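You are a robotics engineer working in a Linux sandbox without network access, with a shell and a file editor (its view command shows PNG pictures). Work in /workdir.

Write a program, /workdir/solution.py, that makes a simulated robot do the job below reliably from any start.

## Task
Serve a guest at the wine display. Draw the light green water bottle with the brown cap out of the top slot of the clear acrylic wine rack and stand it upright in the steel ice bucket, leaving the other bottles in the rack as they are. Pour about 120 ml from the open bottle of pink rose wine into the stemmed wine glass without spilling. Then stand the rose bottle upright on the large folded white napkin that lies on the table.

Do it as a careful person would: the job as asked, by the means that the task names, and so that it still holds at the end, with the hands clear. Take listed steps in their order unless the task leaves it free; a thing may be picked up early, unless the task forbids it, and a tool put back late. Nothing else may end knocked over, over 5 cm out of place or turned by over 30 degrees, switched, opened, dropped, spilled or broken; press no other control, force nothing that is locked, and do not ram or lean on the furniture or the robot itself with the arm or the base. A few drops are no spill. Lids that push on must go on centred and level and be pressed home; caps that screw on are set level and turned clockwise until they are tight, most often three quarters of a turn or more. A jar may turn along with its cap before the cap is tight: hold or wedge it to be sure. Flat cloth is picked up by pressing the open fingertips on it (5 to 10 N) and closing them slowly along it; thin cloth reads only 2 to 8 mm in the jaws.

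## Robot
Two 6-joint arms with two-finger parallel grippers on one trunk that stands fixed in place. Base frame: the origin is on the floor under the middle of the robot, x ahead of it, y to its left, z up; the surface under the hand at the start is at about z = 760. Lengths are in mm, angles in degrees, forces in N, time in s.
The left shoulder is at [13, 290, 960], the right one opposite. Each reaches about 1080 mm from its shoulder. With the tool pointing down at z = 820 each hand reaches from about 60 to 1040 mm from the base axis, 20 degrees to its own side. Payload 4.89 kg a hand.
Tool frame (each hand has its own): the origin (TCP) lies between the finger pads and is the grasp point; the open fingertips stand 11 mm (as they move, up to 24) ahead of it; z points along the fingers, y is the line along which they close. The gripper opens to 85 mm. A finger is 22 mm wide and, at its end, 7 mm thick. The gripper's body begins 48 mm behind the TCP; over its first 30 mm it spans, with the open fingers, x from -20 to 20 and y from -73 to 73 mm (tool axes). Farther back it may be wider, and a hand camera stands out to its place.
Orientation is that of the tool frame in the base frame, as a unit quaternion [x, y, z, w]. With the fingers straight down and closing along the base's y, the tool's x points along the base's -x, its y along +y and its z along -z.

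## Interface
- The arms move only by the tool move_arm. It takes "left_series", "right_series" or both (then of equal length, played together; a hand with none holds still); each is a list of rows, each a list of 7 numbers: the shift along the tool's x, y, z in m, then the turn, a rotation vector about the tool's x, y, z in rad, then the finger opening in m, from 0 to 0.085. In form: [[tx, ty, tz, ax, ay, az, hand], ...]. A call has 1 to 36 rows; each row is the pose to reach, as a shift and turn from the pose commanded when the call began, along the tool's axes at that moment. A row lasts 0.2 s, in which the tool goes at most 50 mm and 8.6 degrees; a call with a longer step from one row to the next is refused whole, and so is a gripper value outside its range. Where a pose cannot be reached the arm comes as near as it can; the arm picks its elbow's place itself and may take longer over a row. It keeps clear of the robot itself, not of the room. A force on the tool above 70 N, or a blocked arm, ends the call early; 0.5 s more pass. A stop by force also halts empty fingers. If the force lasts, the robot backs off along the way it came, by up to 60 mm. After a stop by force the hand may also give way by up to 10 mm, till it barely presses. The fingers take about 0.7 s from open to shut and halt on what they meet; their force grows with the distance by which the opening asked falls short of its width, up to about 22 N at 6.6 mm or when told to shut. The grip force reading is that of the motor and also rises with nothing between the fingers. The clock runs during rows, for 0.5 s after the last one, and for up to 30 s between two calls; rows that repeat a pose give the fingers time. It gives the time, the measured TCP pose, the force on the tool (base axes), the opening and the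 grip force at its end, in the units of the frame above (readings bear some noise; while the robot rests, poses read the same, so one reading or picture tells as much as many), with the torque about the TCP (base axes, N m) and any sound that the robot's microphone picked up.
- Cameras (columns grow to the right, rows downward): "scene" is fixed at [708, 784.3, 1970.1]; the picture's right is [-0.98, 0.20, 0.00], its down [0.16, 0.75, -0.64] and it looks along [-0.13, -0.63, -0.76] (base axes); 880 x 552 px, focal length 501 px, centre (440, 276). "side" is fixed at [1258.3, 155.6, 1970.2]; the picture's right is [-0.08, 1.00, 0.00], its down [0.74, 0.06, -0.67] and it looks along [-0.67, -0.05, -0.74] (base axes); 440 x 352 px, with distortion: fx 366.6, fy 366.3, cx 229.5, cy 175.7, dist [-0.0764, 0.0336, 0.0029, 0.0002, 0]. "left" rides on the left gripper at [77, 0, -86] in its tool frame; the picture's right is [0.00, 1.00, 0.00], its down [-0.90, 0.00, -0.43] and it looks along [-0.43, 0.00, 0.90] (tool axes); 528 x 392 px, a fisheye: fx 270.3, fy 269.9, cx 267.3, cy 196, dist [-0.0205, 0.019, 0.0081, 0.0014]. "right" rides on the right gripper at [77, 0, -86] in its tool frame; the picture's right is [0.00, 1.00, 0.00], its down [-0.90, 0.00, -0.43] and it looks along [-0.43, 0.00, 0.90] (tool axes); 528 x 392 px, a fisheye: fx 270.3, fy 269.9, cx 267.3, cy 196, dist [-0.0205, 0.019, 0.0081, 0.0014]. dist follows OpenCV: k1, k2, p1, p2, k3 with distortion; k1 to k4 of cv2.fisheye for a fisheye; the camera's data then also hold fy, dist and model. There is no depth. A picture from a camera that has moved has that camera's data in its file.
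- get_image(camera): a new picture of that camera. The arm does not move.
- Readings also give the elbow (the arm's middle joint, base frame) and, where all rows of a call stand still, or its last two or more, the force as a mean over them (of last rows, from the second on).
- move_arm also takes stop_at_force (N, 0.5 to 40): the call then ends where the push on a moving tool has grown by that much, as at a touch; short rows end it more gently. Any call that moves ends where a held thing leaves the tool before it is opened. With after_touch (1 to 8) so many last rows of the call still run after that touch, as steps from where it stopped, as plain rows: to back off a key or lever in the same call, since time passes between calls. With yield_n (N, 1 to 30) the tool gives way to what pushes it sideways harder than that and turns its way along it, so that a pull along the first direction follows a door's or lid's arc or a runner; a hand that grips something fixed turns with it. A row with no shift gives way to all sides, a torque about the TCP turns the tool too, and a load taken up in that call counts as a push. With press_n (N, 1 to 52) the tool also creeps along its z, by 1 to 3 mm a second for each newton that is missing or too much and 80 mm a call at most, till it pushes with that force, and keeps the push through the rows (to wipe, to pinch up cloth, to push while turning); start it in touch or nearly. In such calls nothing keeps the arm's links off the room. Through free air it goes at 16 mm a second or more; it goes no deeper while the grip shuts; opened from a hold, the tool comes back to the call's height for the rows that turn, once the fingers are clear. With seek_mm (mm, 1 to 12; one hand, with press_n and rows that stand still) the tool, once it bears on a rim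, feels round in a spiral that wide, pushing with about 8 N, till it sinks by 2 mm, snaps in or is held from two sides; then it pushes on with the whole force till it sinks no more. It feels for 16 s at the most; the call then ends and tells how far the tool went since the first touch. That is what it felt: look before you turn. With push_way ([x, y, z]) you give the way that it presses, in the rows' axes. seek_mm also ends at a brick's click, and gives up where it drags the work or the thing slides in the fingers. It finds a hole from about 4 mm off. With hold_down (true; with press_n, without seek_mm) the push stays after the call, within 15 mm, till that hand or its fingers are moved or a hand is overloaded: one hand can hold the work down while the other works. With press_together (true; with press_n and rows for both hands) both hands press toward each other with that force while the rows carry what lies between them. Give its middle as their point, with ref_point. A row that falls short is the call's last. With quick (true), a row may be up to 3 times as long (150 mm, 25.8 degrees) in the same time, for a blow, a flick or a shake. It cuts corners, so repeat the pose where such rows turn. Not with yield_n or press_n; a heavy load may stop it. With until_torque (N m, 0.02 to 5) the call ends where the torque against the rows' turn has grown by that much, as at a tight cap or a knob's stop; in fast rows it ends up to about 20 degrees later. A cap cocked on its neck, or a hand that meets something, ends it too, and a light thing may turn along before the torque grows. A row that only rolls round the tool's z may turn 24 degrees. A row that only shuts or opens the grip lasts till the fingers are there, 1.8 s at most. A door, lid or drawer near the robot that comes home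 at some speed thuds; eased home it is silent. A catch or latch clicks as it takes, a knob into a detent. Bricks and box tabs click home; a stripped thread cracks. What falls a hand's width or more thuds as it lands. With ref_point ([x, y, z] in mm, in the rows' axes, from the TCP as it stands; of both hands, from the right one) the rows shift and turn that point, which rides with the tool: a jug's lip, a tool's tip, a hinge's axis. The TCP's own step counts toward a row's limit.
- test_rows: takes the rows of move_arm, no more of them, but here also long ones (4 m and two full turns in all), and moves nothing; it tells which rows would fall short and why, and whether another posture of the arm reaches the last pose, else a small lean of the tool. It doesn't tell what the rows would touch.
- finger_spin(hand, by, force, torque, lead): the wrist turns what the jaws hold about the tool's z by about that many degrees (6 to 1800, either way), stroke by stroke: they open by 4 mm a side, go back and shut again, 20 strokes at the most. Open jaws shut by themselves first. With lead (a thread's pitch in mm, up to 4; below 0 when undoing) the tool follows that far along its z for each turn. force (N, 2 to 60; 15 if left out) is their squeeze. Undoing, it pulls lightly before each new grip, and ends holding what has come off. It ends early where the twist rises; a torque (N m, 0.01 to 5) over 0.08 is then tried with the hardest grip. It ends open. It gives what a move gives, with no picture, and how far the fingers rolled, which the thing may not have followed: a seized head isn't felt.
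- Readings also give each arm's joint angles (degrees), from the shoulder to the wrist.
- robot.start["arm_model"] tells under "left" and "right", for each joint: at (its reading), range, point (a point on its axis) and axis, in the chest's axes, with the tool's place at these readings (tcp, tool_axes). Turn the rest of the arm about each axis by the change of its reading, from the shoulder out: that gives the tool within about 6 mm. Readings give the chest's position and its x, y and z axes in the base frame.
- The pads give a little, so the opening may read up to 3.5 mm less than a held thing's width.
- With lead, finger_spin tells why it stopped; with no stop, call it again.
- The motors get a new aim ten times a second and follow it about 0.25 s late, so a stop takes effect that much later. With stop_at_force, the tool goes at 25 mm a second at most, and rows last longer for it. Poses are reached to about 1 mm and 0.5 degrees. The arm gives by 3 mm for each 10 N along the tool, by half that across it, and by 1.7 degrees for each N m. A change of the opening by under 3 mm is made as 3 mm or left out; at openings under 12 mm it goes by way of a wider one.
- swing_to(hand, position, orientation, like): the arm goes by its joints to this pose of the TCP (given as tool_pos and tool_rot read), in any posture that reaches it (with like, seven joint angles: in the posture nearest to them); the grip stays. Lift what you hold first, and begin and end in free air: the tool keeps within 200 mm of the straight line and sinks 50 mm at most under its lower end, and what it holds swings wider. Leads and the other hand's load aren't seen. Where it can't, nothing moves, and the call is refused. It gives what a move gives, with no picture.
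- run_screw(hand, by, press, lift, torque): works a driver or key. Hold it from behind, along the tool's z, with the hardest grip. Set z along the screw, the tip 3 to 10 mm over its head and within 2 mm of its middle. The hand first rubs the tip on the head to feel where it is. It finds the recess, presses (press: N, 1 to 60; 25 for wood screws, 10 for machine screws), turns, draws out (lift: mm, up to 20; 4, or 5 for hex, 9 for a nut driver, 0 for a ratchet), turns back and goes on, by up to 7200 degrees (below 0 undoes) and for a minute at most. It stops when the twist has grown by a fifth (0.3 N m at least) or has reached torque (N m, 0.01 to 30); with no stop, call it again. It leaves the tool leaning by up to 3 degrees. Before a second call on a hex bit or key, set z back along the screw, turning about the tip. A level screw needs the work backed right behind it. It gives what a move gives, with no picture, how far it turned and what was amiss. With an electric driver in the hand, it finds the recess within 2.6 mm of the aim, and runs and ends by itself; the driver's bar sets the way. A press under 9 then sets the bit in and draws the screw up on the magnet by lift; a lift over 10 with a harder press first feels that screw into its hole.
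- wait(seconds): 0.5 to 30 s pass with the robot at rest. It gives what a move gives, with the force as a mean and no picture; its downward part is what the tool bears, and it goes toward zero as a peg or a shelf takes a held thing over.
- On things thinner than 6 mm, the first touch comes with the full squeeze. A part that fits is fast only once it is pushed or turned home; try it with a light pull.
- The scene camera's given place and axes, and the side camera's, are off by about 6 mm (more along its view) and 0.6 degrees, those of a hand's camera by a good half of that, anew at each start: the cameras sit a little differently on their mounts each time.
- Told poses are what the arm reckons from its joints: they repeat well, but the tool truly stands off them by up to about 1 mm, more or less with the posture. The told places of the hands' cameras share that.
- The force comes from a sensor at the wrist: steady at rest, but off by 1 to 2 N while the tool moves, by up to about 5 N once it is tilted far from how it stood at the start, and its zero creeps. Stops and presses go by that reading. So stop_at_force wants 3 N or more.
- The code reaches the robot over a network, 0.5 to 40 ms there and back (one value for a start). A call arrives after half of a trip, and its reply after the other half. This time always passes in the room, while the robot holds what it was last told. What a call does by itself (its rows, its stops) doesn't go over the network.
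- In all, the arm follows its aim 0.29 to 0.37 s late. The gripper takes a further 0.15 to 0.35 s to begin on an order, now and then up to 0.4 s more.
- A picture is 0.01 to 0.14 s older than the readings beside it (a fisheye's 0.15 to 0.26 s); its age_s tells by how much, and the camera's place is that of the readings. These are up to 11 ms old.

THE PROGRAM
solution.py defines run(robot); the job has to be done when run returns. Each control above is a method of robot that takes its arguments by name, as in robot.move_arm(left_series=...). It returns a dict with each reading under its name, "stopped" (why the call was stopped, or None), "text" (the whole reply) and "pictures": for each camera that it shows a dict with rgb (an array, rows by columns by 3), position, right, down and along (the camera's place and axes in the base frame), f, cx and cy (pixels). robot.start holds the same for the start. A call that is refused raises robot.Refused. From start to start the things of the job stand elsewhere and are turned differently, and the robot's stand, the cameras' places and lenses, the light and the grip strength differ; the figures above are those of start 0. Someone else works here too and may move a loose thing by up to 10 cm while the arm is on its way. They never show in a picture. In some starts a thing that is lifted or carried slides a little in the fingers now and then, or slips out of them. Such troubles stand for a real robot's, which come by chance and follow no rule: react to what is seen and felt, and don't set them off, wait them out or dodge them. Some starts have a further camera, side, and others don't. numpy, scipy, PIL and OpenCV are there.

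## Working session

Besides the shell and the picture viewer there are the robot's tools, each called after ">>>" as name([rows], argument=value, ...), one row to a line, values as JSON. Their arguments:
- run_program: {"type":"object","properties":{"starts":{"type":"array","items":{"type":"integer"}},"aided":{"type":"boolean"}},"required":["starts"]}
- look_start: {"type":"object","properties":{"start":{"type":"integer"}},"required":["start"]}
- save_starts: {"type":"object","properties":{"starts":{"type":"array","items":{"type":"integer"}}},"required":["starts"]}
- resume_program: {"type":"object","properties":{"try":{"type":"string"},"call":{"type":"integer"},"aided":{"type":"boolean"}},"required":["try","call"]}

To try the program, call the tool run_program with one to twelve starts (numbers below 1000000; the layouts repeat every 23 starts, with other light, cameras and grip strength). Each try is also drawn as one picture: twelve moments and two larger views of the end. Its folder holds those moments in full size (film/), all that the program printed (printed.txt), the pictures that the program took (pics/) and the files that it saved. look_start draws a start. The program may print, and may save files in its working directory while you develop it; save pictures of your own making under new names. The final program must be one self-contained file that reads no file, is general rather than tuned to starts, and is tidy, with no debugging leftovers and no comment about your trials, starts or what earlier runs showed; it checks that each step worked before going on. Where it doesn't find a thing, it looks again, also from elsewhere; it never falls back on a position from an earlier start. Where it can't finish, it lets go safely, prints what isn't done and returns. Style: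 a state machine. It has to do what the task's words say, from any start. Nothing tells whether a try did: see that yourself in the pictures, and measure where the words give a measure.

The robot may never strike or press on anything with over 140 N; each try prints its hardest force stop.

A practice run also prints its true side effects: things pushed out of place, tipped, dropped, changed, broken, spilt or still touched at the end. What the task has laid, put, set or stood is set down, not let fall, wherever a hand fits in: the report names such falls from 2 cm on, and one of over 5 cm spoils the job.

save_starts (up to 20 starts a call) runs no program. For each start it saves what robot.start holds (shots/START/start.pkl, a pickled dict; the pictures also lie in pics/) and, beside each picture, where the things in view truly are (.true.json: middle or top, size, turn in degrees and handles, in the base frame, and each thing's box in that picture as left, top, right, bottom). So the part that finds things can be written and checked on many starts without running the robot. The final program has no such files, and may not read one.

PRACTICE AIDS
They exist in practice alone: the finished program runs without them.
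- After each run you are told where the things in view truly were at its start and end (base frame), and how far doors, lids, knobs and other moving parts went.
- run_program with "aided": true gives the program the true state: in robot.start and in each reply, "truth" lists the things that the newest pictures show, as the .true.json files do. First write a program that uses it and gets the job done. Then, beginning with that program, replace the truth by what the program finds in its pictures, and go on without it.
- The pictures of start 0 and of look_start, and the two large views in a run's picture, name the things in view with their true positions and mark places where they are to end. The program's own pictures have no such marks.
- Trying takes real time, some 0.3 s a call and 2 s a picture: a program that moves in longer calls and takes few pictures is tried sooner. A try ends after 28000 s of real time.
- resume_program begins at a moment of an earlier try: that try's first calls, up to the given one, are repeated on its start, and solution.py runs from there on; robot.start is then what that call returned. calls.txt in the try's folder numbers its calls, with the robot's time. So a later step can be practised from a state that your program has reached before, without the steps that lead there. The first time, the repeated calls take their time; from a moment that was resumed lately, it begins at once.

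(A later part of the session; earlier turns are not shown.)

```bash
cd /workdir; mkdir -p tools v; cat > tools/truth.py <<'E'
import json,glob,pickle,sys
def truth(s):
    d={}
    for f in glob.glob(f'/workdir/shots/{s}/pics/*.true.json'):
        for t in json.load(open(f))['things']: d[t['name']]=t
    return d
if __name__=='__main__':
  for s in range(40):
    d=truth(s); st=pickle.load(open(f'/workdir/shots/{s}/start.pkl','rb'))
    print(s,list(st['pictures']),st['left_tool_pos'],st['right_tool_pos'],st['chest position'], st['pictures']['scene']['position'])
    for n,t in sorted(d.items()): print('    ',n,{k:v for k,v in t.items() if k not in('name','box','handles')})
E
python3 tools/truth.py
```

```text
0 ['scene', 'right', 'left', 'side'] [348.0, 171.9, 1474.0] [359.4, -145.4, 1473.9] [-0.3, 0.1, 960.1] [ 708.   784.3 1970.1]
     folded napkin {'centre': [340.0, -276.0, 763.0], 'size': [166.0, 166.0, 6.0], 'yaw': 82.0, 'tilt': 0, 'foot_top_z': [760.0, 767.0]}
     mineral water bottle {'centre': [846.0, -3.0, 1203.0], 'size': [78.0, 78.0, 280.0], 'yaw': 90.0, 'tilt': 91, 'foot_top_z': [1148.0, 1259.0]}
     rose wine bottle {'centre': [287.0, 174.0, 908.0], 'size': [76.0, 76.0, 297.0], 'yaw': -5.0, 'tilt': 0, 'foot_top_z': [760.0, 1057.0]}
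     wine bucket {'top': [404.0, 431.0, 764.0], 'size': [103.0, 103.0], 'yaw': 124.0}
     wine glass {'centre': [527.0, -45.0, 862.0], 'size': [81.0, 79.0, 205.0], 'yaw': 146.0, 'tilt': 0, 'foot_top_z': [760.0, 965.0]}
1 ['scene', 'right', 'left', 'side'] [358.9, 148.0, 1473.5] [345.0, -177.5, 1473.7] [-0.0, -0.0, 960.0] [ 625.1  629.  1936.7]
     folded napkin {'centre': [372.0, -360.0, 763.0], 'size': [166.0, 166.0, 6.0], 'yaw': 155.0, 'tilt': 0, 'foot_top_z': [760.0, 767.0]}
     mineral water bottle {'centre': [846.0, 47.0, 1203.0], 'size': [78.0, 78.0, 280.0], 'yaw': 90.0, 'tilt': 91, 'foot_top_z': [1148.0, 1259.0]}
     rose wine bottle {'centre': [418.0, 19.0, 908.0], 'size': [76.0, 76.0, 297.0], 'yaw': 107.0, 'tilt': 0, 'foot_top_z': [760.0, 1057.0]}
     wine bucket {'top': [504.0, 252.0, 764.0], 'size': [103.0, 103.0], 'yaw': -84.0}
     wine glass {'centre': [574.0, 58.0, 862.0], 'size': [81.0, 79.0, 205.0], 'yaw': -25.0, 'tilt': 0, 'foot_top_z': [760.0, 965.0]}
2 ['scene', 'right', 'left', 'side'] [349.2, 168.8, 1473.7] [349.8, -167.5, 1473.6] [0.1, 0.1, 960.0] [ 573.7  842.2 1729.3]
     folded napkin {'centre': [322.0, -143.0, 763.0], 'size': [166.0, 166.0, 6.0], 'yaw': -28.0, 'tilt': 0, 'foot_top_z': [760.0, 767.0]}
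     mineral water bottle {'centre': [796.0, -3.0, 1203.0], 'size': [78.0, 78.0, 280.0], 'yaw': 90.0, 'tilt': 91, 'foot_top_z': [1148.0, 1259.0]}
     rose wine bottle {'centre': [227.0, 72.0, 908.0], 'size': [76.0, 76.0, 297.0], 'yaw': 90.0, 'tilt': 0, 'foot_top_z': [760.0, 1057.0]}
     screw cap {'centre': [662.0, -3.0, 1202.0], 'size': [33.0, 32.0, 19.0], 'yaw': 90.0, 'tilt': 91, 'foot_top_z': [1180.0, 1225.0]}
     wine bucket {'top': [433.0, 176.0, 764.0], 'size': [103.0, 103.0], 'yaw': 81.0}
     wine glass {'centre': [512.0, -57.0, 862.0], 'size': [81.0, 79.0, 205.0], 'yaw': -25.0, 'tilt': 0, 'foot_top_z': [760.0, 965.0]}
3 ['scene', 'right', 'left', 'side'] [365.2, 131.5, 1473.5] [334.8, -195.0, 1474.0] [-0.0, 0.0, 960.0] [ 367.5  770.1 1695.8]
     folded napkin {'centre': [382.0, -295.0, 763.0], 'size': [166.0, 166.0, 6.0], 'yaw': -65.0, 'tilt': 0, 'foot_top_z': [760.0, 767.0]}
     mineral water bottle {'centre': [846.0, -3.0, 1203.0], 'size': [78.0, 78.0, 280.0], 'yaw': 90.0, 'tilt': 91, 'foot_top_z': [1148.0, 1259.0]}
     rose wine bottle {'centre': [308.0, -38.0, 908.0], 'size': [76.0, 76.0, 297.0], 'yaw': 171.0, 'tilt': 0, 'foot_top_z': [760.0, 1057.0]}
     wine bucket {'top': [475.0, 161.0, 764.0], 'size': [103.0, 103.0], 'yaw': -79.0}
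     wine glass {'centre': [517.0, -18.0, 862.0], 'size': [81.0, 79.0, 205.0], 'yaw': -122.0, 'tilt': 0, 'foot_top_z': [760.0, 965.0]}
4 ['scene', 'right', 'left', 'side'] [365.0, 131.9, 1473.7] [512.7, -282.0, 1229.5] [0.3, -0.1, 960.1] [1003.9  477.9 1945.9]
     cocktail napkin {'centre': [901.0, -131.0, 1321.0], 'corners': [[956.0, -183.0, 1321.0], [953.0, -78.0, 1321.0], [848.0, -81.0, 1319.0], [851.0, -186.0, 1319.0]], 'top_z': 1331.0, 'own_corners': [[848.0, -81.0, 1319.0], [847.0, -83.0, 1320.0], [848.0, -84.0, 1320.0], [850.0, -82.0, 1321.0]], 'lies_open': 0.26}
     foil capsule {'centre': [734.0, -53.0, 1051.0], 'size': [33.0, 33.0, 56.0], 'yaw': 90.0, 'tilt': 90, 'foot_top_z': [1030.0, 1072.0]}
     folded napkin {'centre': [355.0, -189.0, 763.0], 'size': [166.0, 166.0, 6.0], 'yaw': -155.0, 'tilt': 0, 'foot_top_z': [760.0, 767.0]}
     marble board {'centre': [901.0, -73.0, 1312.0], 'size': [250.0, 170.0, 15.0], 'yaw': -88.0, 'tilt': 0, 'foot_top_z': [1304.0, 1319.0]}
     mineral water bottle {'centre': [846.0, -53.0, 1203.0], 'size': [78.0, 78.0, 280.0], 'yaw': 90.0, 'tilt': 91, 'foot_top_z': [1148.0, 1259.0]}
     rose wine bottle {'centre': [483.0, 42.0, 908.0], 'size': [76.0, 76.0, 297.0], 'yaw': 54.0, 'tilt': 0, 'foot_top_z': [760.0, 1057.0]}
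     screw cap {'centre': [703.0, 24.0, 1127.0], 'size': [32.0, 31.0, 19.0], 'yaw': 90.0, 'tilt': 90, 'foot_top_z': [1112.0, 1143.0]}
     wine bucket {'top': [430.0, 239.0, 764.0], 'size': [103.0, 103.0], 'yaw': 25.0}
     wine glass {'centre': [624.0, -104.0, 862.0], 'size': [81.0, 79.0, 205.0], 'yaw': 153.0, 'tilt': 0, 'foot_top_z': [760.0, 965.0]}
5 ['scene', 'right', 'left', 'side'] [512.8, 282.0, 1229.6] [345.7, -176.4, 1473.6] [0.0, -0.0, 960.0] [ 487.4 -872.2 1888.7]
     bottle opener {'centre': [800.0, 225.0, 1247.0], 'size': [140.0, 41.0, 23.0], 'yaw': -15.0, 'tilt': 0, 'foot_top_z': [1235.0, 1258.0]}
     bottle stopper {'centre': [785.0, 265.0, 1009.0], 'size': [33.0, 33.0, 34.0], 'yaw': -102.0, 'tilt': 0, 'foot_top_z': [992.0, 1026.0]}
     folded napkin {'centre': [371.0, -325.0, 763.0], 'size': [166.0, 166.0, 6.0], 'yaw': -16.0, 'tilt': 0, 'foot_top_z': [760.0, 767.0]}
     ice bucket {'centre': [327.0, 293.0, 855.0], 'size': [170.0, 167.0, 190.0], 'yaw': -28.0, 'tilt': 0, 'foot_top_z': [760.0, 950.0]}
     ice bucket handle {'centre': [298.0, 241.0, 927.0], 'moves': 'turns', 'axis': [0.88, -0.47, 0.0], 'pivot': [327.0, 293.0, 930.0], 'now': 93.0, 'shut_open': [93.0, -93.0]}
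     mineral water bottle {'centre': [846.0, -103.0, 1203.0], 'size': [78.0, 78.0, 280.0], 'yaw': 90.0, 'tilt': 91, 'foot_top_z': [1148.0, 1259.0]}
     rose wine bottle {'centre': [361.0, -121.0, 908.0], 'size': [76.0, 76.0, 297.0], 'yaw': -111.0, 'tilt': 0, 'foot_top_z': [760.0, 1057.0]}
     screw cap {'centre': [712.0, -103.0, 1202.0], 'size': [33.0, 32.0, 19.0], 'yaw': 90.0, 'tilt': 91, 'foot_top_z': [1180.0, 1225.0]}
     stemless wine glass {'centre': [790.0, 620.0, 1289.0], 'size': [88.0, 86.0, 108.0], 'yaw': -80.0, 'tilt': 0, 'foot_top_z': [1235.0, 1343.0]}
     whisky bottle {'centre': [780.0, 385.0, 943.0], 'size': [80.0, 80.0, 262.0], 'yaw': -80.0, 'tilt': 0, 'foot_top_z': [812.0, 1074.0]}
     wine bucket {'top': [327.0, 293.0, 764.0], 'size': [103.0, 103.0], 'yaw': -28.0}
     wine glass {'centre': [658.0, 8.0, 862.0], 'size': [81.0, 79.0, 205.0], 'yaw': -177.0, 'tilt': 0, 'foot_top_z': [760.0, 965.0]}
     wooden block sign {'centre': [780.0, 430.0, 1265.0], 'size': [200.0, 35.0, 60.0], 'yaw': -86.0, 'tilt': 0, 'foot_top_z': [1235.0, 1295.0]}
6 ['scene', 'right', 'left', 'side'] [513.2, 282.0, 1229.5] [333.4, -199.2, 1473.8] [0.1, 0.0, 960.0] [1166.4 -318.6 1971.6]
     bottle opener {'centre': [850.0, 275.0, 1247.0], 'size': [140.0, 41.0, 23.0], 'yaw': -15.0, 'tilt': 0, 'foot_top_z': [1235.0, 1258.0]}
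     bottle stopper {'centre': [835.0, 315.0, 1009.0], 'size': [33.0, 33.0, 34.0], 'yaw': -102.0, 'tilt': 0, 'foot_top_z': [992.0, 1026.0]}
     folded napkin {'centre': [387.0, -232.0, 763.0], 'size': [166.0, 166.0, 6.0], 'yaw': 30.0, 'tilt': 0, 'foot_top_z': [760.0, 767.0]}
     ice bucket handle {'centre': [438.0, 95.0, 927.0], 'moves': 'turns', 'axis': [-0.98, 0.19, 0.0], 'pivot': [426.0, 37.0, 930.0], 'now': 93.0, 'shut_open': [93.0, -93.0]}
     mineral water bottle {'centre': [896.0, -53.0, 1203.0], 'size': [78.0, 78.0, 280.0], 'yaw': 90.0, 'tilt': 91, 'foot_top_z': [1148.0, 1259.0]}
     rose wine bottle {'centre': [606.0, 3.0, 908.0], 'size': [76.0, 76.0, 297.0], 'yaw': 33.0, 'tilt': 0, 'foot_top_z': [760.0, 1057.0]}
     screw cap {'centre': [762.0, -53.0, 1202.0], 'size': [33.0, 32.0, 19.0], 'yaw': 90.0, 'tilt': 91, 'foot_top_z': [1180.0, 1225.0]}
     wine bucket {'top': [426.0, 37.0, 764.0], 'size': [103.0, 103.0], 'yaw': 169.0}
     wine glass {'centre': [601.0, -134.0, 862.0], 'size': [81.0, 79.0, 205.0], 'yaw': 2.0, 'tilt': 0, 'foot_top_z': [760.0, 965.0]}
     wooden block sign {'centre': [830.0, 480.0, 1265.0], 'size': [200.0, 35.0, 60.0], 'yaw': -86.0, 'tilt': 0, 'foot_top_z': [1235.0, 1295.0]}
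7 ['scene', 'right', 'left', 'side'] [359.4, 145.8, 1474.2] [353.9, -160.1, 1473.3] [-0.1, -0.0, 960.1] [ 821.2  584.6 1967. ]
     folded napkin {'centre': [366.0, -261.0, 763.0], 'size': [166.0, 166.0, 6.0], 'yaw': 47.0, 'tilt': 0, 'foot_top_z': [760.0, 767.0]}
     mineral water bottle {'centre': [846.0, -53.0, 1203.0], 'size': [78.0, 78.0, 280.0], 'yaw': 90.0, 'tilt': 91, 'foot_top_z': [1148.0, 1259.0]}
     rose wine bottle {'centre': [280.0, -21.0, 908.0], 'size': [76.0, 76.0, 297.0], 'yaw': 29.0, 'tilt': 0, 'foot_top_z': [760.0, 1057.0]}
     wine bucket {'top': [358.0, 285.0, 764.0], 'size': [103.0, 103.0], 'yaw': 90.0}
     wine glass {'centre': [576.0, -31.0, 862.0], 'size': [81.0, 79.0, 205.0], 'yaw': -164.0, 'tilt': 0, 'foot_top_z': [760.0, 965.0]}
8 ['scene', 'right', 'left', 'side'] [362.4, 138.8, 1474.1] [354.9, -156.2, 1473.3] [-0.1, 0.0, 960.1] [ 604.5  737.2 1937.8]
     folded napkin {'centre': [341.0, -408.0, 763.0], 'size': [166.0, 166.0, 6.0], 'yaw': 138.0, 'tilt': 0, 'foot_top_z': [760.0, 767.0]}
     mineral water bottle {'centre': [846.0, -3.0, 1203.0], 'size': [78.0, 78.0, 280.0], 'yaw': 90.0, 'tilt': 91, 'foot_top_z': [1148.0, 1259.0]}
     rose wine bottle {'centre': [298.0, 65.0, 908.0], 'size': [76.0, 76.0, 297.0], 'yaw': -168.0, 'tilt': 0, 'foot_top_z': [760.0, 1057.0]}
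     wine bucket {'top': [441.0, 357.0, 764.0], 'size': [103.0, 103.0], 'yaw': -101.0}
     wine glass {'centre': [620.0, 8.0, 862.0], 'size': [81.0, 79.0, 205.0], 'yaw': -6.0, 'tilt': 0, 'foot_top_z': [760.0, 965.0]}
9 ['scene', 'right', 'left', 'side'] [357.5, 151.0, 1473.5] [512.5, -282.2, 1229.5] [-0.1, -0.1, 960.0] [ 233.9  780.6 1839. ]
     cocktail napkin {'centre': [901.0, -81.0, 1321.0], 'corners': [[956.0, -133.0, 1321.0], [953.0, -28.0, 1321.0], [848.0, -31.0, 1319.0], [851.0, -136.0, 1319.0]], 'top_z': 1331.0, 'own_corners': [[848.0, -31.0, 1319.0], [847.0, -33.0, 1320.0], [848.0, -34.0, 1320.0], [850.0, -32.0, 1321.0]], 'lies_open': 0.26}
     foil capsule {'centre': [734.0, -3.0, 1051.0], 'size': [33.0, 33.0, 56.0], 'yaw': 90.0, 'tilt': 90, 'foot_top_z': [1030.0, 1072.0]}
     folded napkin {'centre': [321.0, -219.0, 763.0], 'size': [166.0, 166.0, 6.0], 'yaw': 48.0, 'tilt': 0, 'foot_top_z': [760.0, 767.0]}
     mineral water bottle {'centre': [846.0, -3.0, 1203.0], 'size': [78.0, 78.0, 280.0], 'yaw': 90.0, 'tilt': 91, 'foot_top_z': [1148.0, 1259.0]}
     rose wine bottle {'centre': [562.0, -21.0, 908.0], 'size': [76.0, 76.0, 297.0], 'yaw': 105.0, 'tilt': 0, 'foot_top_z': [760.0, 1057.0]}
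     screw cap {'centre': [703.0, 74.0, 1127.0], 'size': [32.0, 31.0, 19.0], 'yaw': 90.0, 'tilt': 90, 'foot_top_z': [1112.0, 1143.0]}
     wine bucket {'top': [424.0, 317.0, 764.0], 'size': [103.0, 103.0], 'yaw': -54.0}
     wine glass {'centre': [517.0, 94.0, 862.0], 'size': [81.0, 79.0, 205.0], 'yaw': 95.0, 'tilt': 0, 'foot_top_z': [760.0, 965.0]}
10 ['scene', 'right', 'left', 'side'] [512.8, 281.7, 1229.1] [344.7, -179.2, 1473.6] [-0.1, 0.1, 960.0] [ 888.2  580.3 1906.3]
     bottle opener {'centre': [850.0, 275.0, 1247.0], 'size': [140.0, 41.0, 23.0], 'yaw': -15.0, 'tilt': 0, 'foot_top_z': [1235.0, 1258.0]}
     bottle stopper {'centre': [835.0, 315.0, 1009.0], 'size': [33.0, 33.0, 34.0], 'yaw': -102.0, 'tilt': 0, 'foot_top_z': [992.0, 1026.0]}
     folded napkin {'centre': [390.0, -416.0, 763.0], 'size': [166.0, 166.0, 6.0], 'yaw': 59.0, 'tilt': 0, 'foot_top_z': [760.0, 767.0]}
     ice bucket {'centre': [505.0, 172.0, 855.0], 'size': [170.0, 167.0, 190.0], 'yaw': 20.0, 'tilt': 0, 'foot_top_z': [760.0, 950.0]}
     ice bucket handle {'centre': [525.0, 116.0, 927.0], 'moves': 'turns', 'axis': [0.94, 0.35, 0.0], 'pivot': [505.0, 172.0, 930.0], 'now': 93.0, 'shut_open': [93.0, -93.0]}
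     mineral water bottle {'centre': [896.0, -53.0, 1203.0], 'size': [78.0, 78.0, 280.0], 'yaw': 90.0, 'tilt': 91, 'foot_top_z': [1148.0, 1259.0]}
     rose wine bottle {'centre': [417.0, -21.0, 908.0], 'size': [76.0, 76.0, 297.0], 'yaw': -54.0, 'tilt': 0, 'foot_top_z': [760.0, 1057.0]}
     screw cap {'centre': [762.0, -53.0, 1202.0], 'size': [33.0, 32.0, 19.0], 'yaw': 90.0, 'tilt': 91, 'foot_top_z': [1180.0, 1225.0]}
     wine bucket {'top': [505.0, 172.0, 764.0], 'size': [103.0, 103.0], 'yaw': 20.0}
     wine glass {'centre': [596.0, -3.0, 862.0], 'size': [81.0, 79.0, 205.0], 'yaw': -23.0, 'tilt': 0, 'foot_top_z': [760.0, 965.0]}
     wooden block sign {'centre': [830.0, 480.0, 1265.0], 'size': [200.0, 35.0, 60.0], 'yaw': -86.0, 'tilt': 0, 'foot_top_z': [1235.0, 1295.0]}
11 ['scene', 'right', 'left', 'side'] [513.2, 281.4, 1230.1] [318.9, -221.1, 1473.9] [0.0, 0.0, 960.0] [  11.3  745.3 2246.4]
     bottle opener {'centre': [800.0, 125.0, 1247.0], 'size': [140.0, 41.0, 23.0], 'yaw': -15.0, 'tilt': 0, 'foot_top_z': [1235.0, 1258.0]}
     bottle stopper {'centre': [785.0, 165.0, 1009.0], 'size': [33.0, 33.0, 34.0], 'yaw': -102.0, 'tilt': 0, 'foot_top_z': [992.0, 1026.0]}
     folded napkin {'centre': [388.0, -470.0, 763.0], 'size': [166.0, 166.0, 6.0], 'yaw': -62.0, 'tilt': 0, 'foot_top_z': [760.0, 767.0]}
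     ice bucket {'centre': [328.0, 260.0, 855.0], 'size': [170.0, 167.0, 190.0], 'yaw': 77.0, 'tilt': 0, 'foot_top_z': [760.0, 950.0]}
     ice bucket handle {'centre': [385.0, 245.0, 927.0], 'moves': 'turns', 'axis': [0.23, 0.97, 0.0], 'pivot': [328.0, 260.0, 930.0], 'now': 93.0, 'shut_open': [93.0, -93.0]}
     mineral water bottle {'centre': [846.0, -203.0, 1203.0], 'size': [78.0, 78.0, 280.0], 'yaw': 90.0, 'tilt': 91, 'foot_top_z': [1148.0, 1259.0]}
     rose wine bottle {'centre': [312.0, -128.0, 908.0], 'size': [76.0, 76.0, 297.0], 'yaw': -62.0, 'tilt': 0, 'foot_top_z': [760.0, 1057.0]}
     stemless wine glass {'centre': [790.0, 520.0, 1289.0], 'size': [88.0, 86.0, 108.0], 'yaw': -80.0, 'tilt': 0, 'foot_top_z': [1235.0, 1343.0]}
     whisky bottle {'centre': [780.0, 285.0, 943.0], 'size': [80.0, 80.0, 262.0], 'yaw': -80.0, 'tilt': 0, 'foot_top_z': [812.0, 1074.0]}
     wine bucket {'top': [328.0, 260.0, 764.0], 'size': [103.0, 103.0], 'yaw': 77.0}
     wine glass {'centre': [648.0, -174.0, 862.0], 'size': [81.0, 79.0, 205.0], 'yaw': -7.0, 'tilt': 0, 'foot_top_z': [760.0, 965.0]}
     wooden block sign {'centre': [780.0, 330.0, 1265.0], 'size': [200.0, 35.0, 60.0], 'yaw': -86.0, 'tilt': 0, 'foot_top_z': [1235.0, 1295.0]}
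12 ['scene', 'right', 'left', 'side'] [332.1, 200.4, 1474.0] [512.4, -282.0, 1228.4] [-0.0, -0.1, 960.0] [ 663.5  846.3 1676.5]
     cocktail napkin {'centre': [851.0, -31.0, 1321.0], 'corners': [[906.0, -83.0, 1321.0], [903.0, 22.0, 1321.0], [798.0, 19.0, 1319.0], [801.0, -86.0, 1319.0]], 'top_z': 1331.0, 'own_corners': [[798.0, 19.0, 1319.0], [797.0, 17.0, 1320.0], [798.0, 16.0, 1320.0], [800.0, 18.0, 1321.0]], 'lies_open': 0.26}
     foil capsule {'centre': [684.0, 47.0, 1051.0], 'size': [33.0, 33.0, 56.0], 'yaw': 90.0, 'tilt': 90, 'foot_top_z': [1030.0, 1072.0]}
     folded napkin {'centre': [330.0, -195.0, 763.0], 'size': [166.0, 166.0, 6.0], 'yaw': 82.0, 'tilt': 0, 'foot_top_z': [760.0, 767.0]}
     mineral water bottle {'centre': [796.0, 47.0, 1203.0], 'size': [78.0, 78.0, 280.0], 'yaw': 90.0, 'tilt': 91, 'foot_top_z': [1148.0, 1259.0]}
     rose wine bottle {'centre': [233.0, 210.0, 908.0], 'size': [76.0, 76.0, 297.0], 'yaw': -9.0, 'tilt': 0, 'foot_top_z': [760.0, 1057.0]}
     screw cap {'centre': [653.0, 124.0, 1127.0], 'size': [32.0, 31.0, 19.0], 'yaw': 90.0, 'tilt': 90, 'foot_top_z': [1112.0, 1143.0]}
     tumbler {'centre': [530.0, -360.0, 806.0], 'size': [80.0, 78.0, 92.0], 'yaw': -90.0, 'tilt': 0, 'foot_top_z': [760.0, 852.0]}
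     wine bucket {'top': [523.0, 177.0, 764.0], 'size': [103.0, 103.0], 'yaw': -126.0}
     wine glass {'centre': [504.0, -36.0, 862.0], 'size': [81.0, 79.0, 205.0], 'yaw': 9.0, 'tilt': 0, 'foot_top_z': [760.0, 965.0]}
13 ['scene', 'right', 'left', 'side'] [367.5, 124.7, 1473.5] [349.2, -169.2, 1473.6] [-0.2, -0.0, 960.0] [ 911.8 -485.4 2039.4]
     folded napkin {'centre': [318.0, -288.0, 763.0], 'size': [166.0, 166.0, 6.0], 'yaw': 9.0, 'tilt': 0, 'foot_top_z': [760.0, 767.0]}
     mineral water bottle {'centre': [846.0, -3.0, 1203.0], 'size': [78.0, 78.0, 280.0], 'yaw': 90.0, 'tilt': 91, 'foot_top_z': [1148.0, 1259.0]}
     rose wine bottle {'centre': [430.0, -97.0, 908.0], 'size': [76.0, 76.0, 297.0], 'yaw': 149.0, 'tilt': 0, 'foot_top_z': [760.0, 1057.0]}
     wine bucket {'top': [433.0, 336.0, 764.0], 'size': [103.0, 103.0], 'yaw': 175.0}
     wine glass {'centre': [622.0, -89.0, 862.0], 'size': [81.0, 79.0, 205.0], 'yaw': 131.0, 'tilt': 0, 'foot_top_z': [760.0, 965.0]}
14 ['scene', 'right', 'left', 'side'] [318.1, 221.4, 1473.6] [365.8, -128.5, 1473.7] [0.1, 0.0, 959.9] [ 876.   557.9 1994.5]
     folded napkin {'centre': [320.0, -167.0, 763.0], 'size': [166.0, 166.0, 6.0], 'yaw': -172.0, 'tilt': 0, 'foot_top_z': [760.0, 767.0]}
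     mineral water bottle {'centre': [846.0, 47.0, 1203.0], 'size': [78.0, 78.0, 280.0], 'yaw': 90.0, 'tilt': 91, 'foot_top_z': [1148.0, 1259.0]}
     rose wine bottle {'centre': [361.0, 93.0, 908.0], 'size': [76.0, 76.0, 297.0], 'yaw': 46.0, 'tilt': 0, 'foot_top_z': [760.0, 1057.0]}
     wine bucket {'top': [539.0, 274.0, 764.0], 'size': [103.0, 103.0], 'yaw': 173.0}
     wine glass {'centre': [520.0, 79.0, 862.0], 'size': [81.0, 79.0, 205.0], 'yaw': -90.0, 'tilt': 0, 'foot_top_z': [760.0, 965.0]}
15 ['scene', 'right', 'left', 'side'] [512.9, 282.0, 1229.3] [512.8, -282.4, 1229.7] [-0.1, 0.0, 959.9] [ 645. -995. 1679.]
     bottle opener {'centre': [750.0, 325.0, 1247.0], 'size': [140.0, 41.0, 23.0], 'yaw': -15.0, 'tilt': 0, 'foot_top_z': [1235.0, 1258.0]}
     bottle stopper {'centre': [730.0, 485.0, 1073.0], 'size': [33.0, 33.0, 34.0], 'yaw': -80.0, 'tilt': 0, 'foot_top_z': [1056.0, 1090.0]}
     foil capsule {'centre': [684.0, -3.0, 1051.0], 'size': [33.0, 33.0, 56.0], 'yaw': 90.0, 'tilt': 90, 'foot_top_z': [1030.0, 1072.0]}
     folded napkin {'centre': [306.0, -374.0, 763.0], 'size': [166.0, 166.0, 6.0], 'yaw': -3.0, 'tilt': 0, 'foot_top_z': [760.0, 767.0]}
     ice bucket {'centre': [417.0, 209.0, 855.0], 'size': [170.0, 167.0, 190.0], 'yaw': -26.0, 'tilt': 0, 'foot_top_z': [760.0, 950.0]}
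     ice bucket handle {'centre': [390.0, 157.0, 927.0], 'moves': 'turns', 'axis': [0.9, -0.44, 0.0], 'pivot': [417.0, 209.0, 930.0], 'now': 93.0, 'shut_open': [93.0, -93.0]}
     mineral water bottle {'centre': [796.0, -3.0, 1203.0], 'size': [78.0, 78.0, 280.0], 'yaw': 90.0, 'tilt': 91, 'foot_top_z': [1148.0, 1259.0]}
     rose wine bottle {'centre': [301.0, 27.0, 908.0], 'size': [76.0, 76.0, 297.0], 'yaw': 86.0, 'tilt': 0, 'foot_top_z': [760.0, 1057.0]}
     screw cap {'centre': [662.0, -3.0, 1202.0], 'size': [33.0, 32.0, 19.0], 'yaw': 90.0, 'tilt': 91, 'foot_top_z': [1180.0, 1225.0]}
     white wine bottle {'centre': [798.0, 74.0, 1128.0], 'size': [76.0, 76.0, 302.0], 'yaw': 90.0, 'tilt': 90, 'foot_top_z': [1089.0, 1166.0]}
     wine bucket {'top': [417.0, 209.0, 764.0], 'size': [103.0, 103.0], 'yaw': -26.0}
     wine glass {'centre': [534.0, -106.0, 862.0], 'size': [81.0, 79.0, 205.0], 'yaw': 102.0, 'tilt': 0, 'foot_top_z': [760.0, 965.0]}
     wooden block sign {'centre': [730.0, 530.0, 1265.0], 'size': [200.0, 35.0, 60.0], 'yaw': -86.0, 'tilt': 0, 'foot_top_z': [1235.0, 1295.0]}
16 ['scene', 'right', 'left', 'side'] [349.8, 167.5, 1474.0] [512.6, -281.7, 1229.6] [-0.2, -0.0, 960.0] [ 136.   773.4 1712.4]
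     cocktail napkin {'centre': [901.0, -81.0, 1321.0], 'corners': [[956.0, -133.0, 1321.0], [953.0, -28.0, 1321.0], [848.0, -31.0, 1319.0], [851.0, -136.0, 1319.0]], 'top_z': 1331.0, 'own_corners': [[848.0, -31.0, 1319.0], [847.0, -33.0, 1320.0], [848.0, -34.0, 1320.0], [850.0, -32.0, 1321.0]], 'lies_open': 0.26}
     foil capsule {'centre': [734.0, -3.0, 1051.0], 'size': [33.0, 33.0, 56.0], 'yaw': 90.0, 'tilt': 90, 'foot_top_z': [1030.0, 1072.0]}
     folded napkin {'centre': [359.0, -232.0, 763.0], 'size': [166.0, 166.0, 6.0], 'yaw': 95.0, 'tilt': 0, 'foot_top_z': [760.0, 767.0]}
     mineral water bottle {'centre': [846.0, -3.0, 1203.0], 'size': [78.0, 78.0, 280.0], 'yaw': 90.0, 'tilt': 91, 'foot_top_z': [1148.0, 1259.0]}
     rose wine bottle {'centre': [399.0, 58.0, 908.0], 'size': [76.0, 76.0, 297.0], 'yaw': 102.0, 'tilt': 0, 'foot_top_z': [760.0, 1057.0]}
     screw cap {'centre': [703.0, 74.0, 1127.0], 'size': [32.0, 31.0, 19.0], 'yaw': 90.0, 'tilt': 90, 'foot_top_z': [1112.0, 1143.0]}
     wine bucket {'top': [383.0, 274.0, 764.0], 'size': [103.0, 103.0], 'yaw': 175.0}
     wine glass {'centre': [636.0, -3.0, 862.0], 'size': [81.0, 79.0, 205.0], 'yaw': -2.0, 'tilt': 0, 'foot_top_z': [760.0, 965.0]}
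17 ['scene', 'right', 'left', 'side'] [370.4, 115.8, 1472.5] [512.7, -282.1, 1229.5] [0.0, -0.1, 960.1] [1023.2  431.  1990.8]
     cocktail napkin {'centre': [901.0, -81.0, 1321.0], 'corners': [[956.0, -133.0, 1321.0], [953.0, -28.0, 1321.0], [848.0, -31.0, 1319.0], [851.0, -136.0, 1319.0]], 'top_z': 1331.0, 'own_corners': [[848.0, -31.0, 1319.0], [847.0, -33.0, 1320.0], [848.0, -34.0, 1320.0], [850.0, -32.0, 1321.0]], 'lies_open': 0.26}
     foil capsule {'centre': [734.0, -3.0, 1051.0], 'size': [33.0, 33.0, 56.0], 'yaw': 90.0, 'tilt': 90, 'foot_top_z': [1030.0, 1072.0]}
     folded napkin {'centre': [376.0, -297.0, 763.0], 'size': [166.0, 166.0, 6.0], 'yaw': -69.0, 'tilt': 0, 'foot_top_z': [760.0, 767.0]}
     mineral water bottle {'centre': [846.0, -3.0, 1203.0], 'size': [78.0, 78.0, 280.0], 'yaw': 90.0, 'tilt': 91, 'foot_top_z': [1148.0, 1259.0]}
     rose wine bottle {'centre': [579.0, 81.0, 908.0], 'size': [76.0, 76.0, 297.0], 'yaw': 142.0, 'tilt': 0, 'foot_top_z': [760.0, 1057.0]}
     screw cap {'centre': [703.0, 74.0, 1127.0], 'size': [32.0, 31.0, 19.0], 'yaw': 90.0, 'tilt': 90, 'foot_top_z': [1112.0, 1143.0]}
     wine bucket {'top': [381.0, 223.0, 764.0], 'size': [103.0, 103.0], 'yaw': -36.0}
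     wine glass {'centre': [587.0, -119.0, 862.0], 'size': [81.0, 79.0, 205.0], 'yaw': 169.0, 'tilt': 0, 'foot_top_z': [760.0, 965.0]}
18 ['scene', 'right', 'left', 'side'] [512.7, 281.1, 1229.5] [328.0, -207.2, 1473.8] [0.0, -0.2, 959.9] [1145.1  514.6 2271.7]
     bottle opener {'centre': [800.0, 225.0, 1247.0], 'size': [140.0, 41.0, 23.0], 'yaw': -15.0, 'tilt': 0, 'foot_top_z': [1235.0, 1258.0]}
     bottle stopper {'centre': [785.0, 265.0, 1009.0], 'size': [33.0, 33.0, 34.0], 'yaw': -102.0, 'tilt': 0, 'foot_top_z': [992.0, 1026.0]}
     folded napkin {'centre': [392.0, -331.0, 763.0], 'size': [166.0, 166.0, 6.0], 'yaw': 43.0, 'tilt': 0, 'foot_top_z': [760.0, 767.0]}
     ice bucket {'centre': [429.0, 200.0, 855.0], 'size': [170.0, 167.0, 190.0], 'yaw': -12.0, 'tilt': 0, 'foot_top_z': [760.0, 950.0]}
     ice bucket handle {'centre': [416.0, 142.0, 927.0], 'moves': 'turns', 'axis': [0.98, -0.21, 0.0], 'pivot': [429.0, 200.0, 930.0], 'now': 93.0, 'shut_open': [93.0, -93.0]}
     mineral water bottle {'centre': [846.0, -103.0, 1203.0], 'size': [78.0, 78.0, 280.0], 'yaw': 90.0, 'tilt': 91, 'foot_top_z': [1148.0, 1259.0]}
     rose wine bottle {'centre': [368.0, -13.0, 908.0], 'size': [76.0, 76.0, 297.0], 'yaw': 59.0, 'tilt': 0, 'foot_top_z': [760.0, 1057.0]}
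     screw cap {'centre': [712.0, -103.0, 1202.0], 'size': [33.0, 32.0, 19.0], 'yaw': 90.0, 'tilt': 91, 'foot_top_z': [1180.0, 1225.0]}
     stemless wine glass {'centre': [790.0, 620.0, 1289.0], 'size': [88.0, 86.0, 108.0], 'yaw': -80.0, 'tilt': 0, 'foot_top_z': [1235.0, 1343.0]}
     whisky bottle {'centre': [780.0, 385.0, 943.0], 'size': [80.0, 80.0, 262.0], 'yaw': -80.0, 'tilt': 0, 'foot_top_z': [812.0, 1074.0]}
     wine bucket {'top': [429.0, 200.0, 764.0], 'size': [103.0, 103.0], 'yaw': -12.0}
     wine glass {'centre': [578.0, -239.0, 862.0], 'size': [81.0, 79.0, 205.0], 'yaw': 16.0, 'tilt': 0, 'foot_top_z': [760.0, 965.0]}
     wooden block sign {'centre': [780.0, 430.0, 1265.0], 'size': [200.0, 35.0, 60.0], 'yaw': -86.0, 'tilt': 0, 'foot_top_z': [1235.0, 1295.0]}
19 ['scene', 'right', 'left', 'side'] [512.7, 281.6, 1229.6] [302.3, -242.9, 1499.5] [0.1, -0.0, 959.9] [ 186.2 -784.9 1932.2]
     bottle opener {'centre': [750.0, 325.0, 1247.0], 'size': [140.0, 41.0, 23.0], 'yaw': -15.0, 'tilt': 0, 'foot_top_z': [1235.0, 1258.0]}
     bottle stopper {'centre': [730.0, 485.0, 1073.0], 'size': [33.0, 33.0, 34.0], 'yaw': -80.0, 'tilt': 0, 'foot_top_z': [1056.0, 1090.0]}
     cocktail book {'centre': [920.0, 385.0, 1272.0], 'size': [198.0, 142.0, 22.0], 'yaw': -90.0, 'tilt': 0, 'foot_top_z': [1261.0, 1283.0]}
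     foil capsule {'centre': [684.0, -3.0, 1051.0], 'size': [33.0, 33.0, 56.0], 'yaw': 90.0, 'tilt': 90, 'foot_top_z': [1030.0, 1072.0]}
     folded napkin {'centre': [306.0, -421.0, 763.0], 'size': [166.0, 166.0, 6.0], 'yaw': 122.0, 'tilt': 0, 'foot_top_z': [760.0, 767.0]}
     ice bucket handle {'centre': [491.0, 42.0, 927.0], 'moves': 'turns', 'axis': [0.28, 0.96, 0.0], 'pivot': [435.0, 59.0, 930.0], 'now': 93.0, 'shut_open': [93.0, -93.0]}
     mineral water bottle {'centre': [796.0, -3.0, 1203.0], 'size': [78.0, 78.0, 280.0], 'yaw': 90.0, 'tilt': 91, 'foot_top_z': [1148.0, 1259.0]}
     rose wine bottle {'centre': [274.0, 46.0, 908.0], 'size': [76.0, 76.0, 297.0], 'yaw': 98.0, 'tilt': 0, 'foot_top_z': [760.0, 1057.0]}
     screw cap {'centre': [662.0, -3.0, 1202.0], 'size': [33.0, 32.0, 19.0], 'yaw': 90.0, 'tilt': 91, 'foot_top_z': [1180.0, 1225.0]}
     white wine bottle {'centre': [798.0, 73.0, 1128.0], 'size': [76.0, 76.0, 302.0], 'yaw': 90.0, 'tilt': 90, 'foot_top_z': [1089.0, 1166.0]}
     wine bucket {'top': [435.0, 59.0, 764.0], 'size': [103.0, 103.0], 'yaw': 74.0}
     wine glass {'centre': [323.0, -127.0, 862.0], 'size': [81.0, 79.0, 205.0], 'yaw': 89.0, 'tilt': 0, 'foot_top_z': [760.0, 965.0]}
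     wooden block sign {'centre': [730.0, 530.0, 1265.0], 'size': [200.0, 35.0, 60.0], 'yaw': -86.0, 'tilt': 0, 'foot_top_z': [1235.0, 1295.0]}
20 ['scene', 'right', 'left', 'side'] [512.7, 282.1, 1229.6] [347.9, -174.1, 1473.9] [-0.0, -0.2, 960.0] [ 948.  -543.1 2032.1]
     bottle opener {'centre': [800.0, 325.0, 1247.0], 'size': [140.0, 41.0, 23.0], 'yaw': -15.0, 'tilt': 0, 'foot_top_z': [1235.0, 1258.0]}
     bottle stopper {'centre': [780.0, 485.0, 1073.0], 'size': [33.0, 33.0, 34.0], 'yaw': -80.0, 'tilt': 0, 'foot_top_z': [1056.0, 1090.0]}
     foil capsule {'centre': [734.0, -3.0, 1051.0], 'size': [33.0, 33.0, 56.0], 'yaw': 90.0, 'tilt': 90, 'foot_top_z': [1030.0, 1072.0]}
     folded napkin {'centre': [374.0, -424.0, 763.0], 'size': [166.0, 166.0, 6.0], 'yaw': 166.0, 'tilt': 0, 'foot_top_z': [760.0, 767.0]}
     ice bucket {'centre': [540.0, 205.0, 855.0], 'size': [170.0, 167.0, 190.0], 'yaw': -81.0, 'tilt': 0, 'foot_top_z': [760.0, 950.0]}
     ice bucket handle {'centre': [482.0, 197.0, 927.0], 'moves': 'turns', 'axis': [0.16, -0.99, 0.0], 'pivot': [540.0, 205.0, 930.0], 'now': 93.0, 'shut_open': [93.0, -93.0]}
     mineral water bottle {'centre': [846.0, -3.0, 1203.0], 'size': [78.0, 78.0, 280.0], 'yaw': 90.0, 'tilt': 91, 'foot_top_z': [1148.0, 1259.0]}
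     rose wine bottle {'centre': [302.0, 92.0, 908.0], 'size': [76.0, 76.0, 297.0], 'yaw': -166.0, 'tilt': 0, 'foot_top_z': [760.0, 1057.0]}
     screw cap {'centre': [712.0, -3.0, 1202.0], 'size': [33.0, 32.0, 19.0], 'yaw': 90.0, 'tilt': 91, 'foot_top_z': [1180.0, 1225.0]}
     white wine bottle {'centre': [848.0, 74.0, 1128.0], 'size': [76.0, 76.0, 302.0], 'yaw': 90.0, 'tilt': 90, 'foot_top_z': [1089.0, 1166.0]}
     wine bucket {'top': [540.0, 205.0, 764.0], 'size': [103.0, 103.0], 'yaw': -81.0}
     wine glass {'centre': [517.0, -92.0, 862.0], 'size': [81.0, 79.0, 205.0], 'yaw': -110.0, 'tilt': 0, 'foot_top_z': [760.0, 965.0]}
     wooden block sign {'centre': [780.0, 530.0, 1265.0], 'size': [200.0, 35.0, 60.0], 'yaw': -86.0, 'tilt': 0, 'foot_top_z': [1235.0, 1295.0]}Traceback (most recent call last):
  File "/workdir/tools/truth.py", line 9, in <module>
    d=truth(s); st=pickle.load(open(f'/workdir/shots/{s}/start.pkl','rb'))
                               ~~~~^^^^^^^^^^^^^^^^^^^^^^^^^^^^^^^^^^^^^^
FileNotFoundError: [Errno 2] No such file or directory: '/workdir/shots/21/start.pkl'
```

```bash
cd /workdir; cat > tools/mont.py <<'E'
import sys,cv2,numpy as np
def mont(files,out,cols,scale=1.0,labels=None):
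    ims=[]
    for i,f in enumerate(files):
        im=cv2.imread(f) if isinstance(f,str) else f.copy()
        if im is None: continue
        im=cv2.resize(im,None,fx=scale,fy=scale,interpolation=cv2.INTER_AREA if scale<1 else cv2.INTER_CUBIC)
        if labels: cv2.putText(im,str(labels[i]),(4,18),cv2.FONT_HERSHEY_SIMPLEX,0.6,(0,255,255),2)
        ims.append(im)
    h=max(i.shape[0] for i in ims); w=max(i.shape[1] for i in ims)
    rows=(len(ims)+cols-1)//cols
    M=np.zeros((rows*h,cols*w,3),np.uint8)
    for k,im in enumerate(ims): M[k//cols*h:k//cols*h+im.shape[0],k%cols*w:k%cols*w+im.shape[1]]=im
    cv2.imwrite(out,M)
E
python3 - <<'E'
import sys; sys.path.insert(0,'tools')
from mont import mont
from truth import truth
import pickle
S=[1,2,3,4,5,6,9,11,12,15,17,19]
mont([f'shots/{s}/pics/000_scene.png' for s in S],'v/m1.png',3,0.7,S)
for s in [22,23,24,25,26,27,28,29,30,31,32,33,34,35,36,37,38,39]:
    d=truth(s); st=pickle.load(open(f'shots/{s}/start.pkl','rb'))
    print(s,len(st['pictures']),[ (d[n].get('centre') or d[n].get('top'))[:2] for n in ['mineral water bottle','rose wine bottle','wine bucket','wine glass','folded napkin']], st['pictures']['scene']['position'].round(), st['left_tool_pos'][2], st['right_tool_pos'][2])
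E
```

```text
22 4 [[846.0, -3.0], [317.0, -9.0], [486.0, 233.0], [593.0, -38.0], [339.0, -278.0]] [1138.  816. 2047.] 1229.7 1473.4
23 4 [[846.0, -3.0], [287.0, 174.0], [404.0, 431.0], [527.0, -45.0], [340.0, -276.0]] [ 593.  986. 1744.] 1473.9 1229.4
24 4 [[846.0, 47.0], [418.0, 19.0], [504.0, 252.0], [574.0, 58.0], [372.0, -360.0]] [ 679.  872. 2184.] 1473.8 1473.7
25 4 [[796.0, -3.0], [227.0, 72.0], [433.0, 176.0], [512.0, -57.0], [322.0, -143.0]] [1078.  893. 1992.] 1473.7 1229.2
26 4 [[846.0, -3.0], [308.0, -38.0], [475.0, 161.0], [517.0, -18.0], [382.0, -295.0]] [ 980.  433. 1940.] 1230.0 1473.8
27 4 [[846.0, -53.0], [483.0, 42.0], [430.0, 239.0], [624.0, -104.0], [355.0, -189.0]] [ 860.  487. 2011.] 1473.8 1229.4
28 4 [[846.0, -103.0], [361.0, -121.0], [327.0, 293.0], [658.0, 8.0], [371.0, -325.0]] [ 691. -808. 1944.] 1229.6 1474.0
29 4 [[896.0, -53.0], [606.0, 3.0], [426.0, 37.0], [601.0, -134.0], [387.0, -232.0]] [ 957. -482. 2020.] 1229.1 1474.4
30 4 [[846.0, -53.0], [280.0, -21.0], [358.0, 285.0], [576.0, -31.0], [366.0, -261.0]] [ 640.  778. 1833.] 1473.6 1474.0
31 4 [[846.0, -3.0], [298.0, 65.0], [441.0, 357.0], [620.0, 8.0], [341.0, -408.0]] [ 669.  586. 2061.] 1473.6 1473.5
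32 4 [[846.0, -3.0], [562.0, -21.0], [424.0, 317.0], [517.0, 94.0], [321.0, -219.0]] [ 392.  797. 1877.] 1473.5 1229.5
33 4 [[896.0, -53.0], [417.0, -21.0], [505.0, 172.0], [596.0, -3.0], [390.0, -416.0]] [ 930.  383. 2016.] 1473.1 1473.6
34 4 [[846.0, -203.0], [312.0, -128.0], [328.0, 260.0], [648.0, -174.0], [388.0, -470.0]] [ 785.  614. 1982.] 1230.0 1473.9
35 4 [[796.0, 47.0], [233.0, 210.0], [523.0, 177.0], [504.0, -36.0], [330.0, -195.0]] [ 438. 1072. 2007.] 1473.4 1229.2
36 4 [[846.0, -3.0], [430.0, -97.0], [433.0, 336.0], [622.0, -89.0], [318.0, -288.0]] [1011. -389. 2038.] 1229.4 1473.9
37 4 [[846.0, 47.0], [361.0, 93.0], [539.0, 274.0], [520.0, 79.0], [320.0, -167.0]] [ 902.  542. 1993.] 1473.7 1473.5
38 4 [[796.0, -3.0], [301.0, 27.0], [417.0, 209.0], [534.0, -106.0], [306.0, -374.0]] [1046.  402. 1902.] 1229.5 1230.0
39 4 [[846.0, -3.0], [399.0, 58.0], [383.0, 274.0], [636.0, -3.0], [359.0, -232.0]] [ 759.  746. 1859.] 1473.9 1229.3
```

View /workdir/v/m1.png

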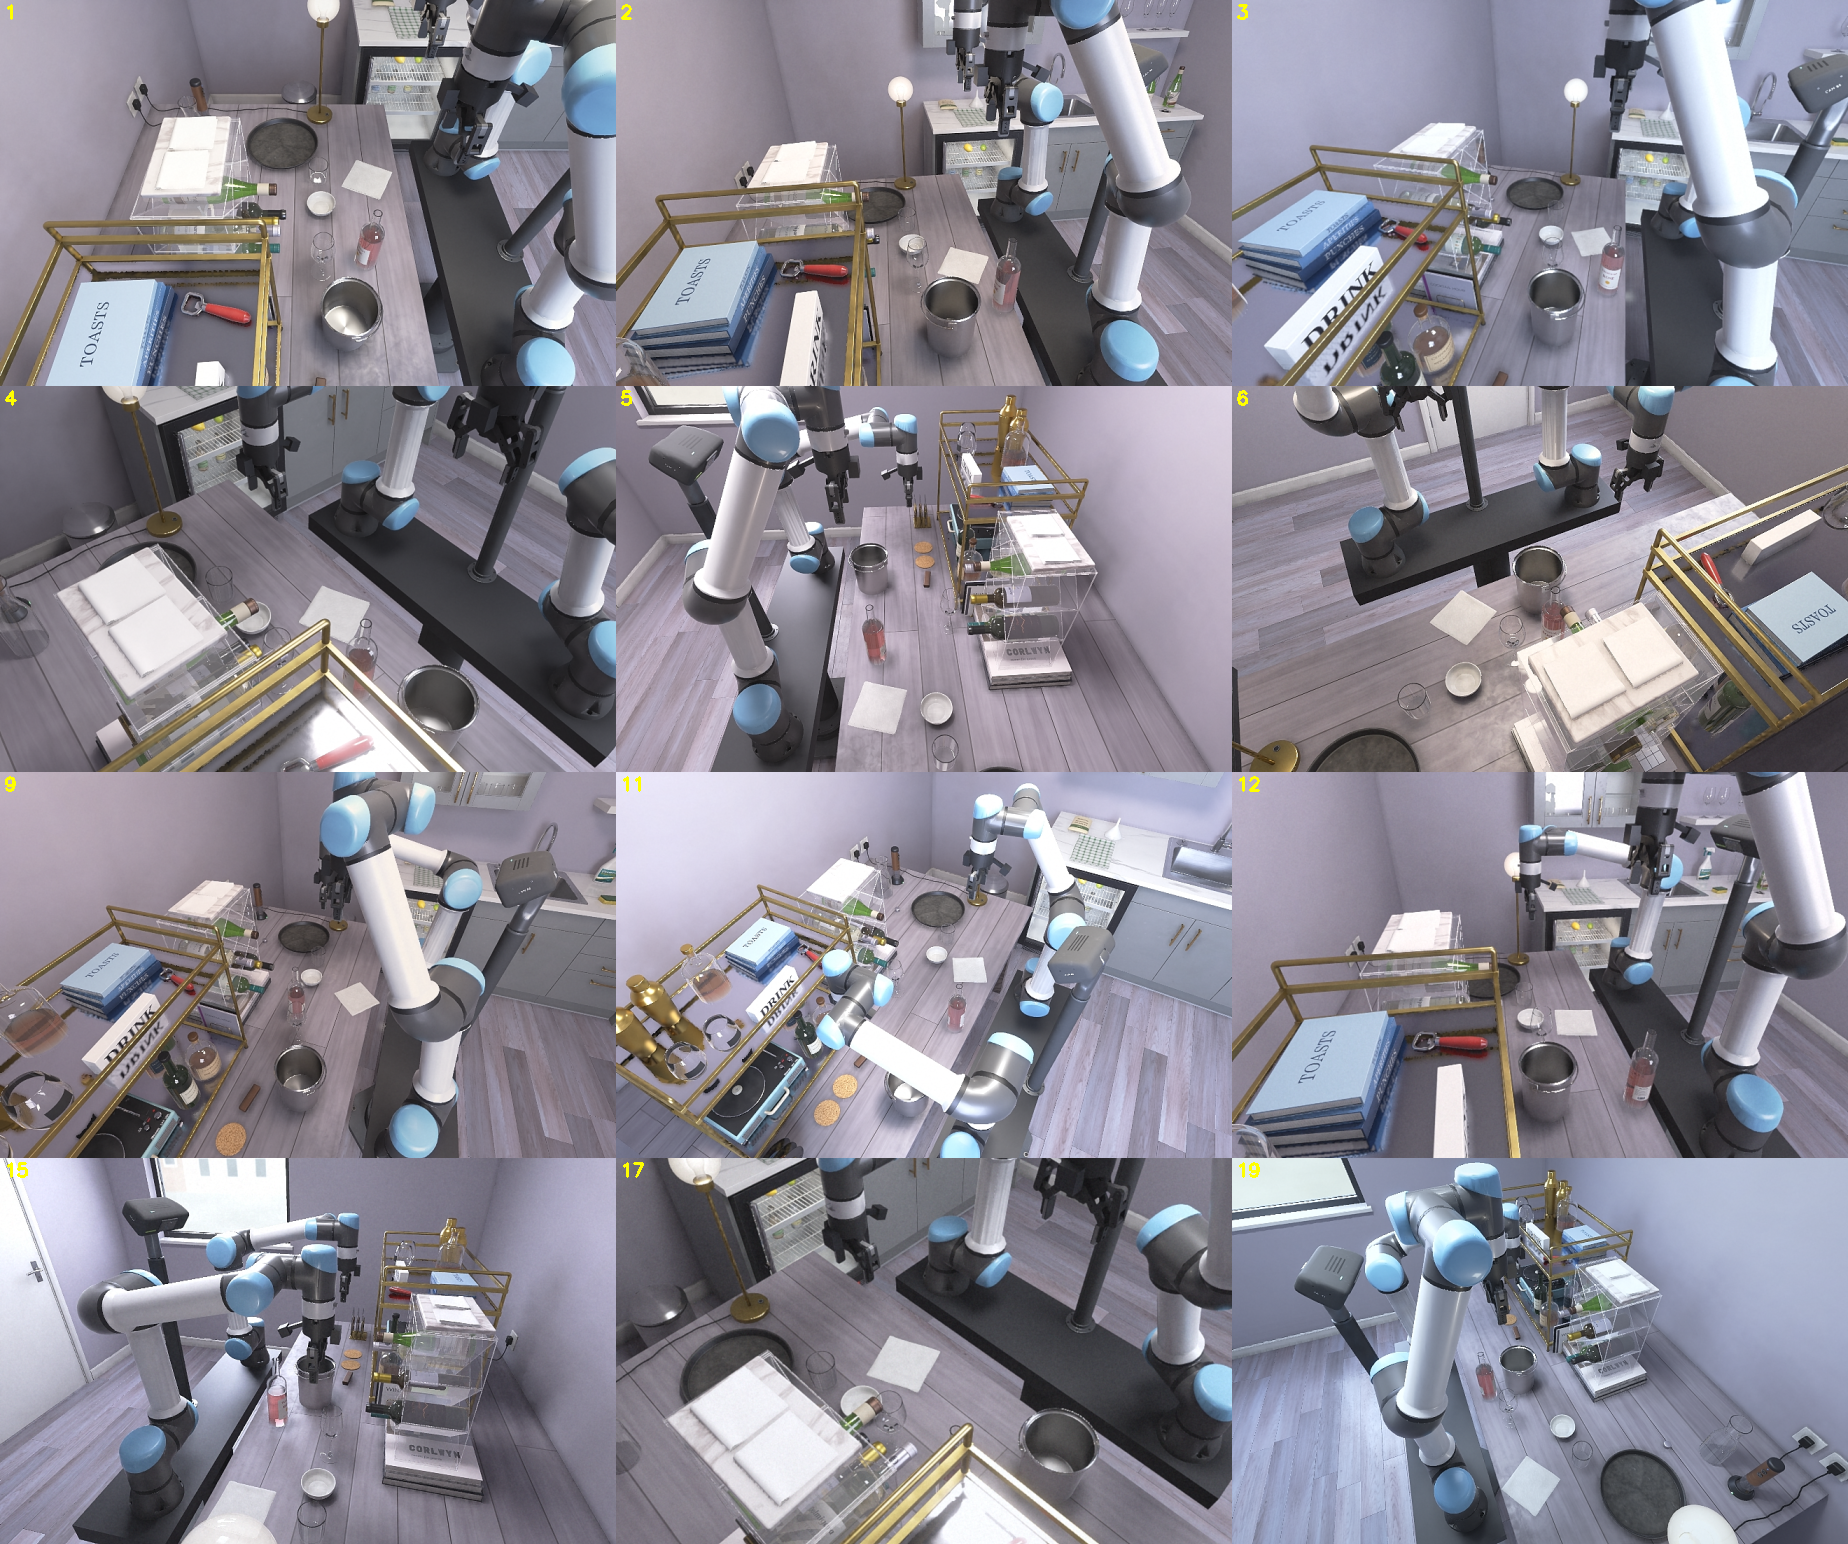

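```bash
cd /workdir; python3 - <<'E'
import sys; sys.path.insert(0,'tools')
from mont import mont
import cv2
S=[15,20,12,17]
mont([f'shots/{s}/pics/000_{c}.png' for s in S for c in ('right','left')][:6],'v/m2.png',3,1.2)
im=cv2.imread('shots/15/pics/000_scene.png')[180:552,300:760]
cv2.imwrite('v/a.png',cv2.resize(im,None,fx=2.5,fy=2.5,interpolation=cv2.INTER_CUBIC))
E
```

```text
(no output)
```

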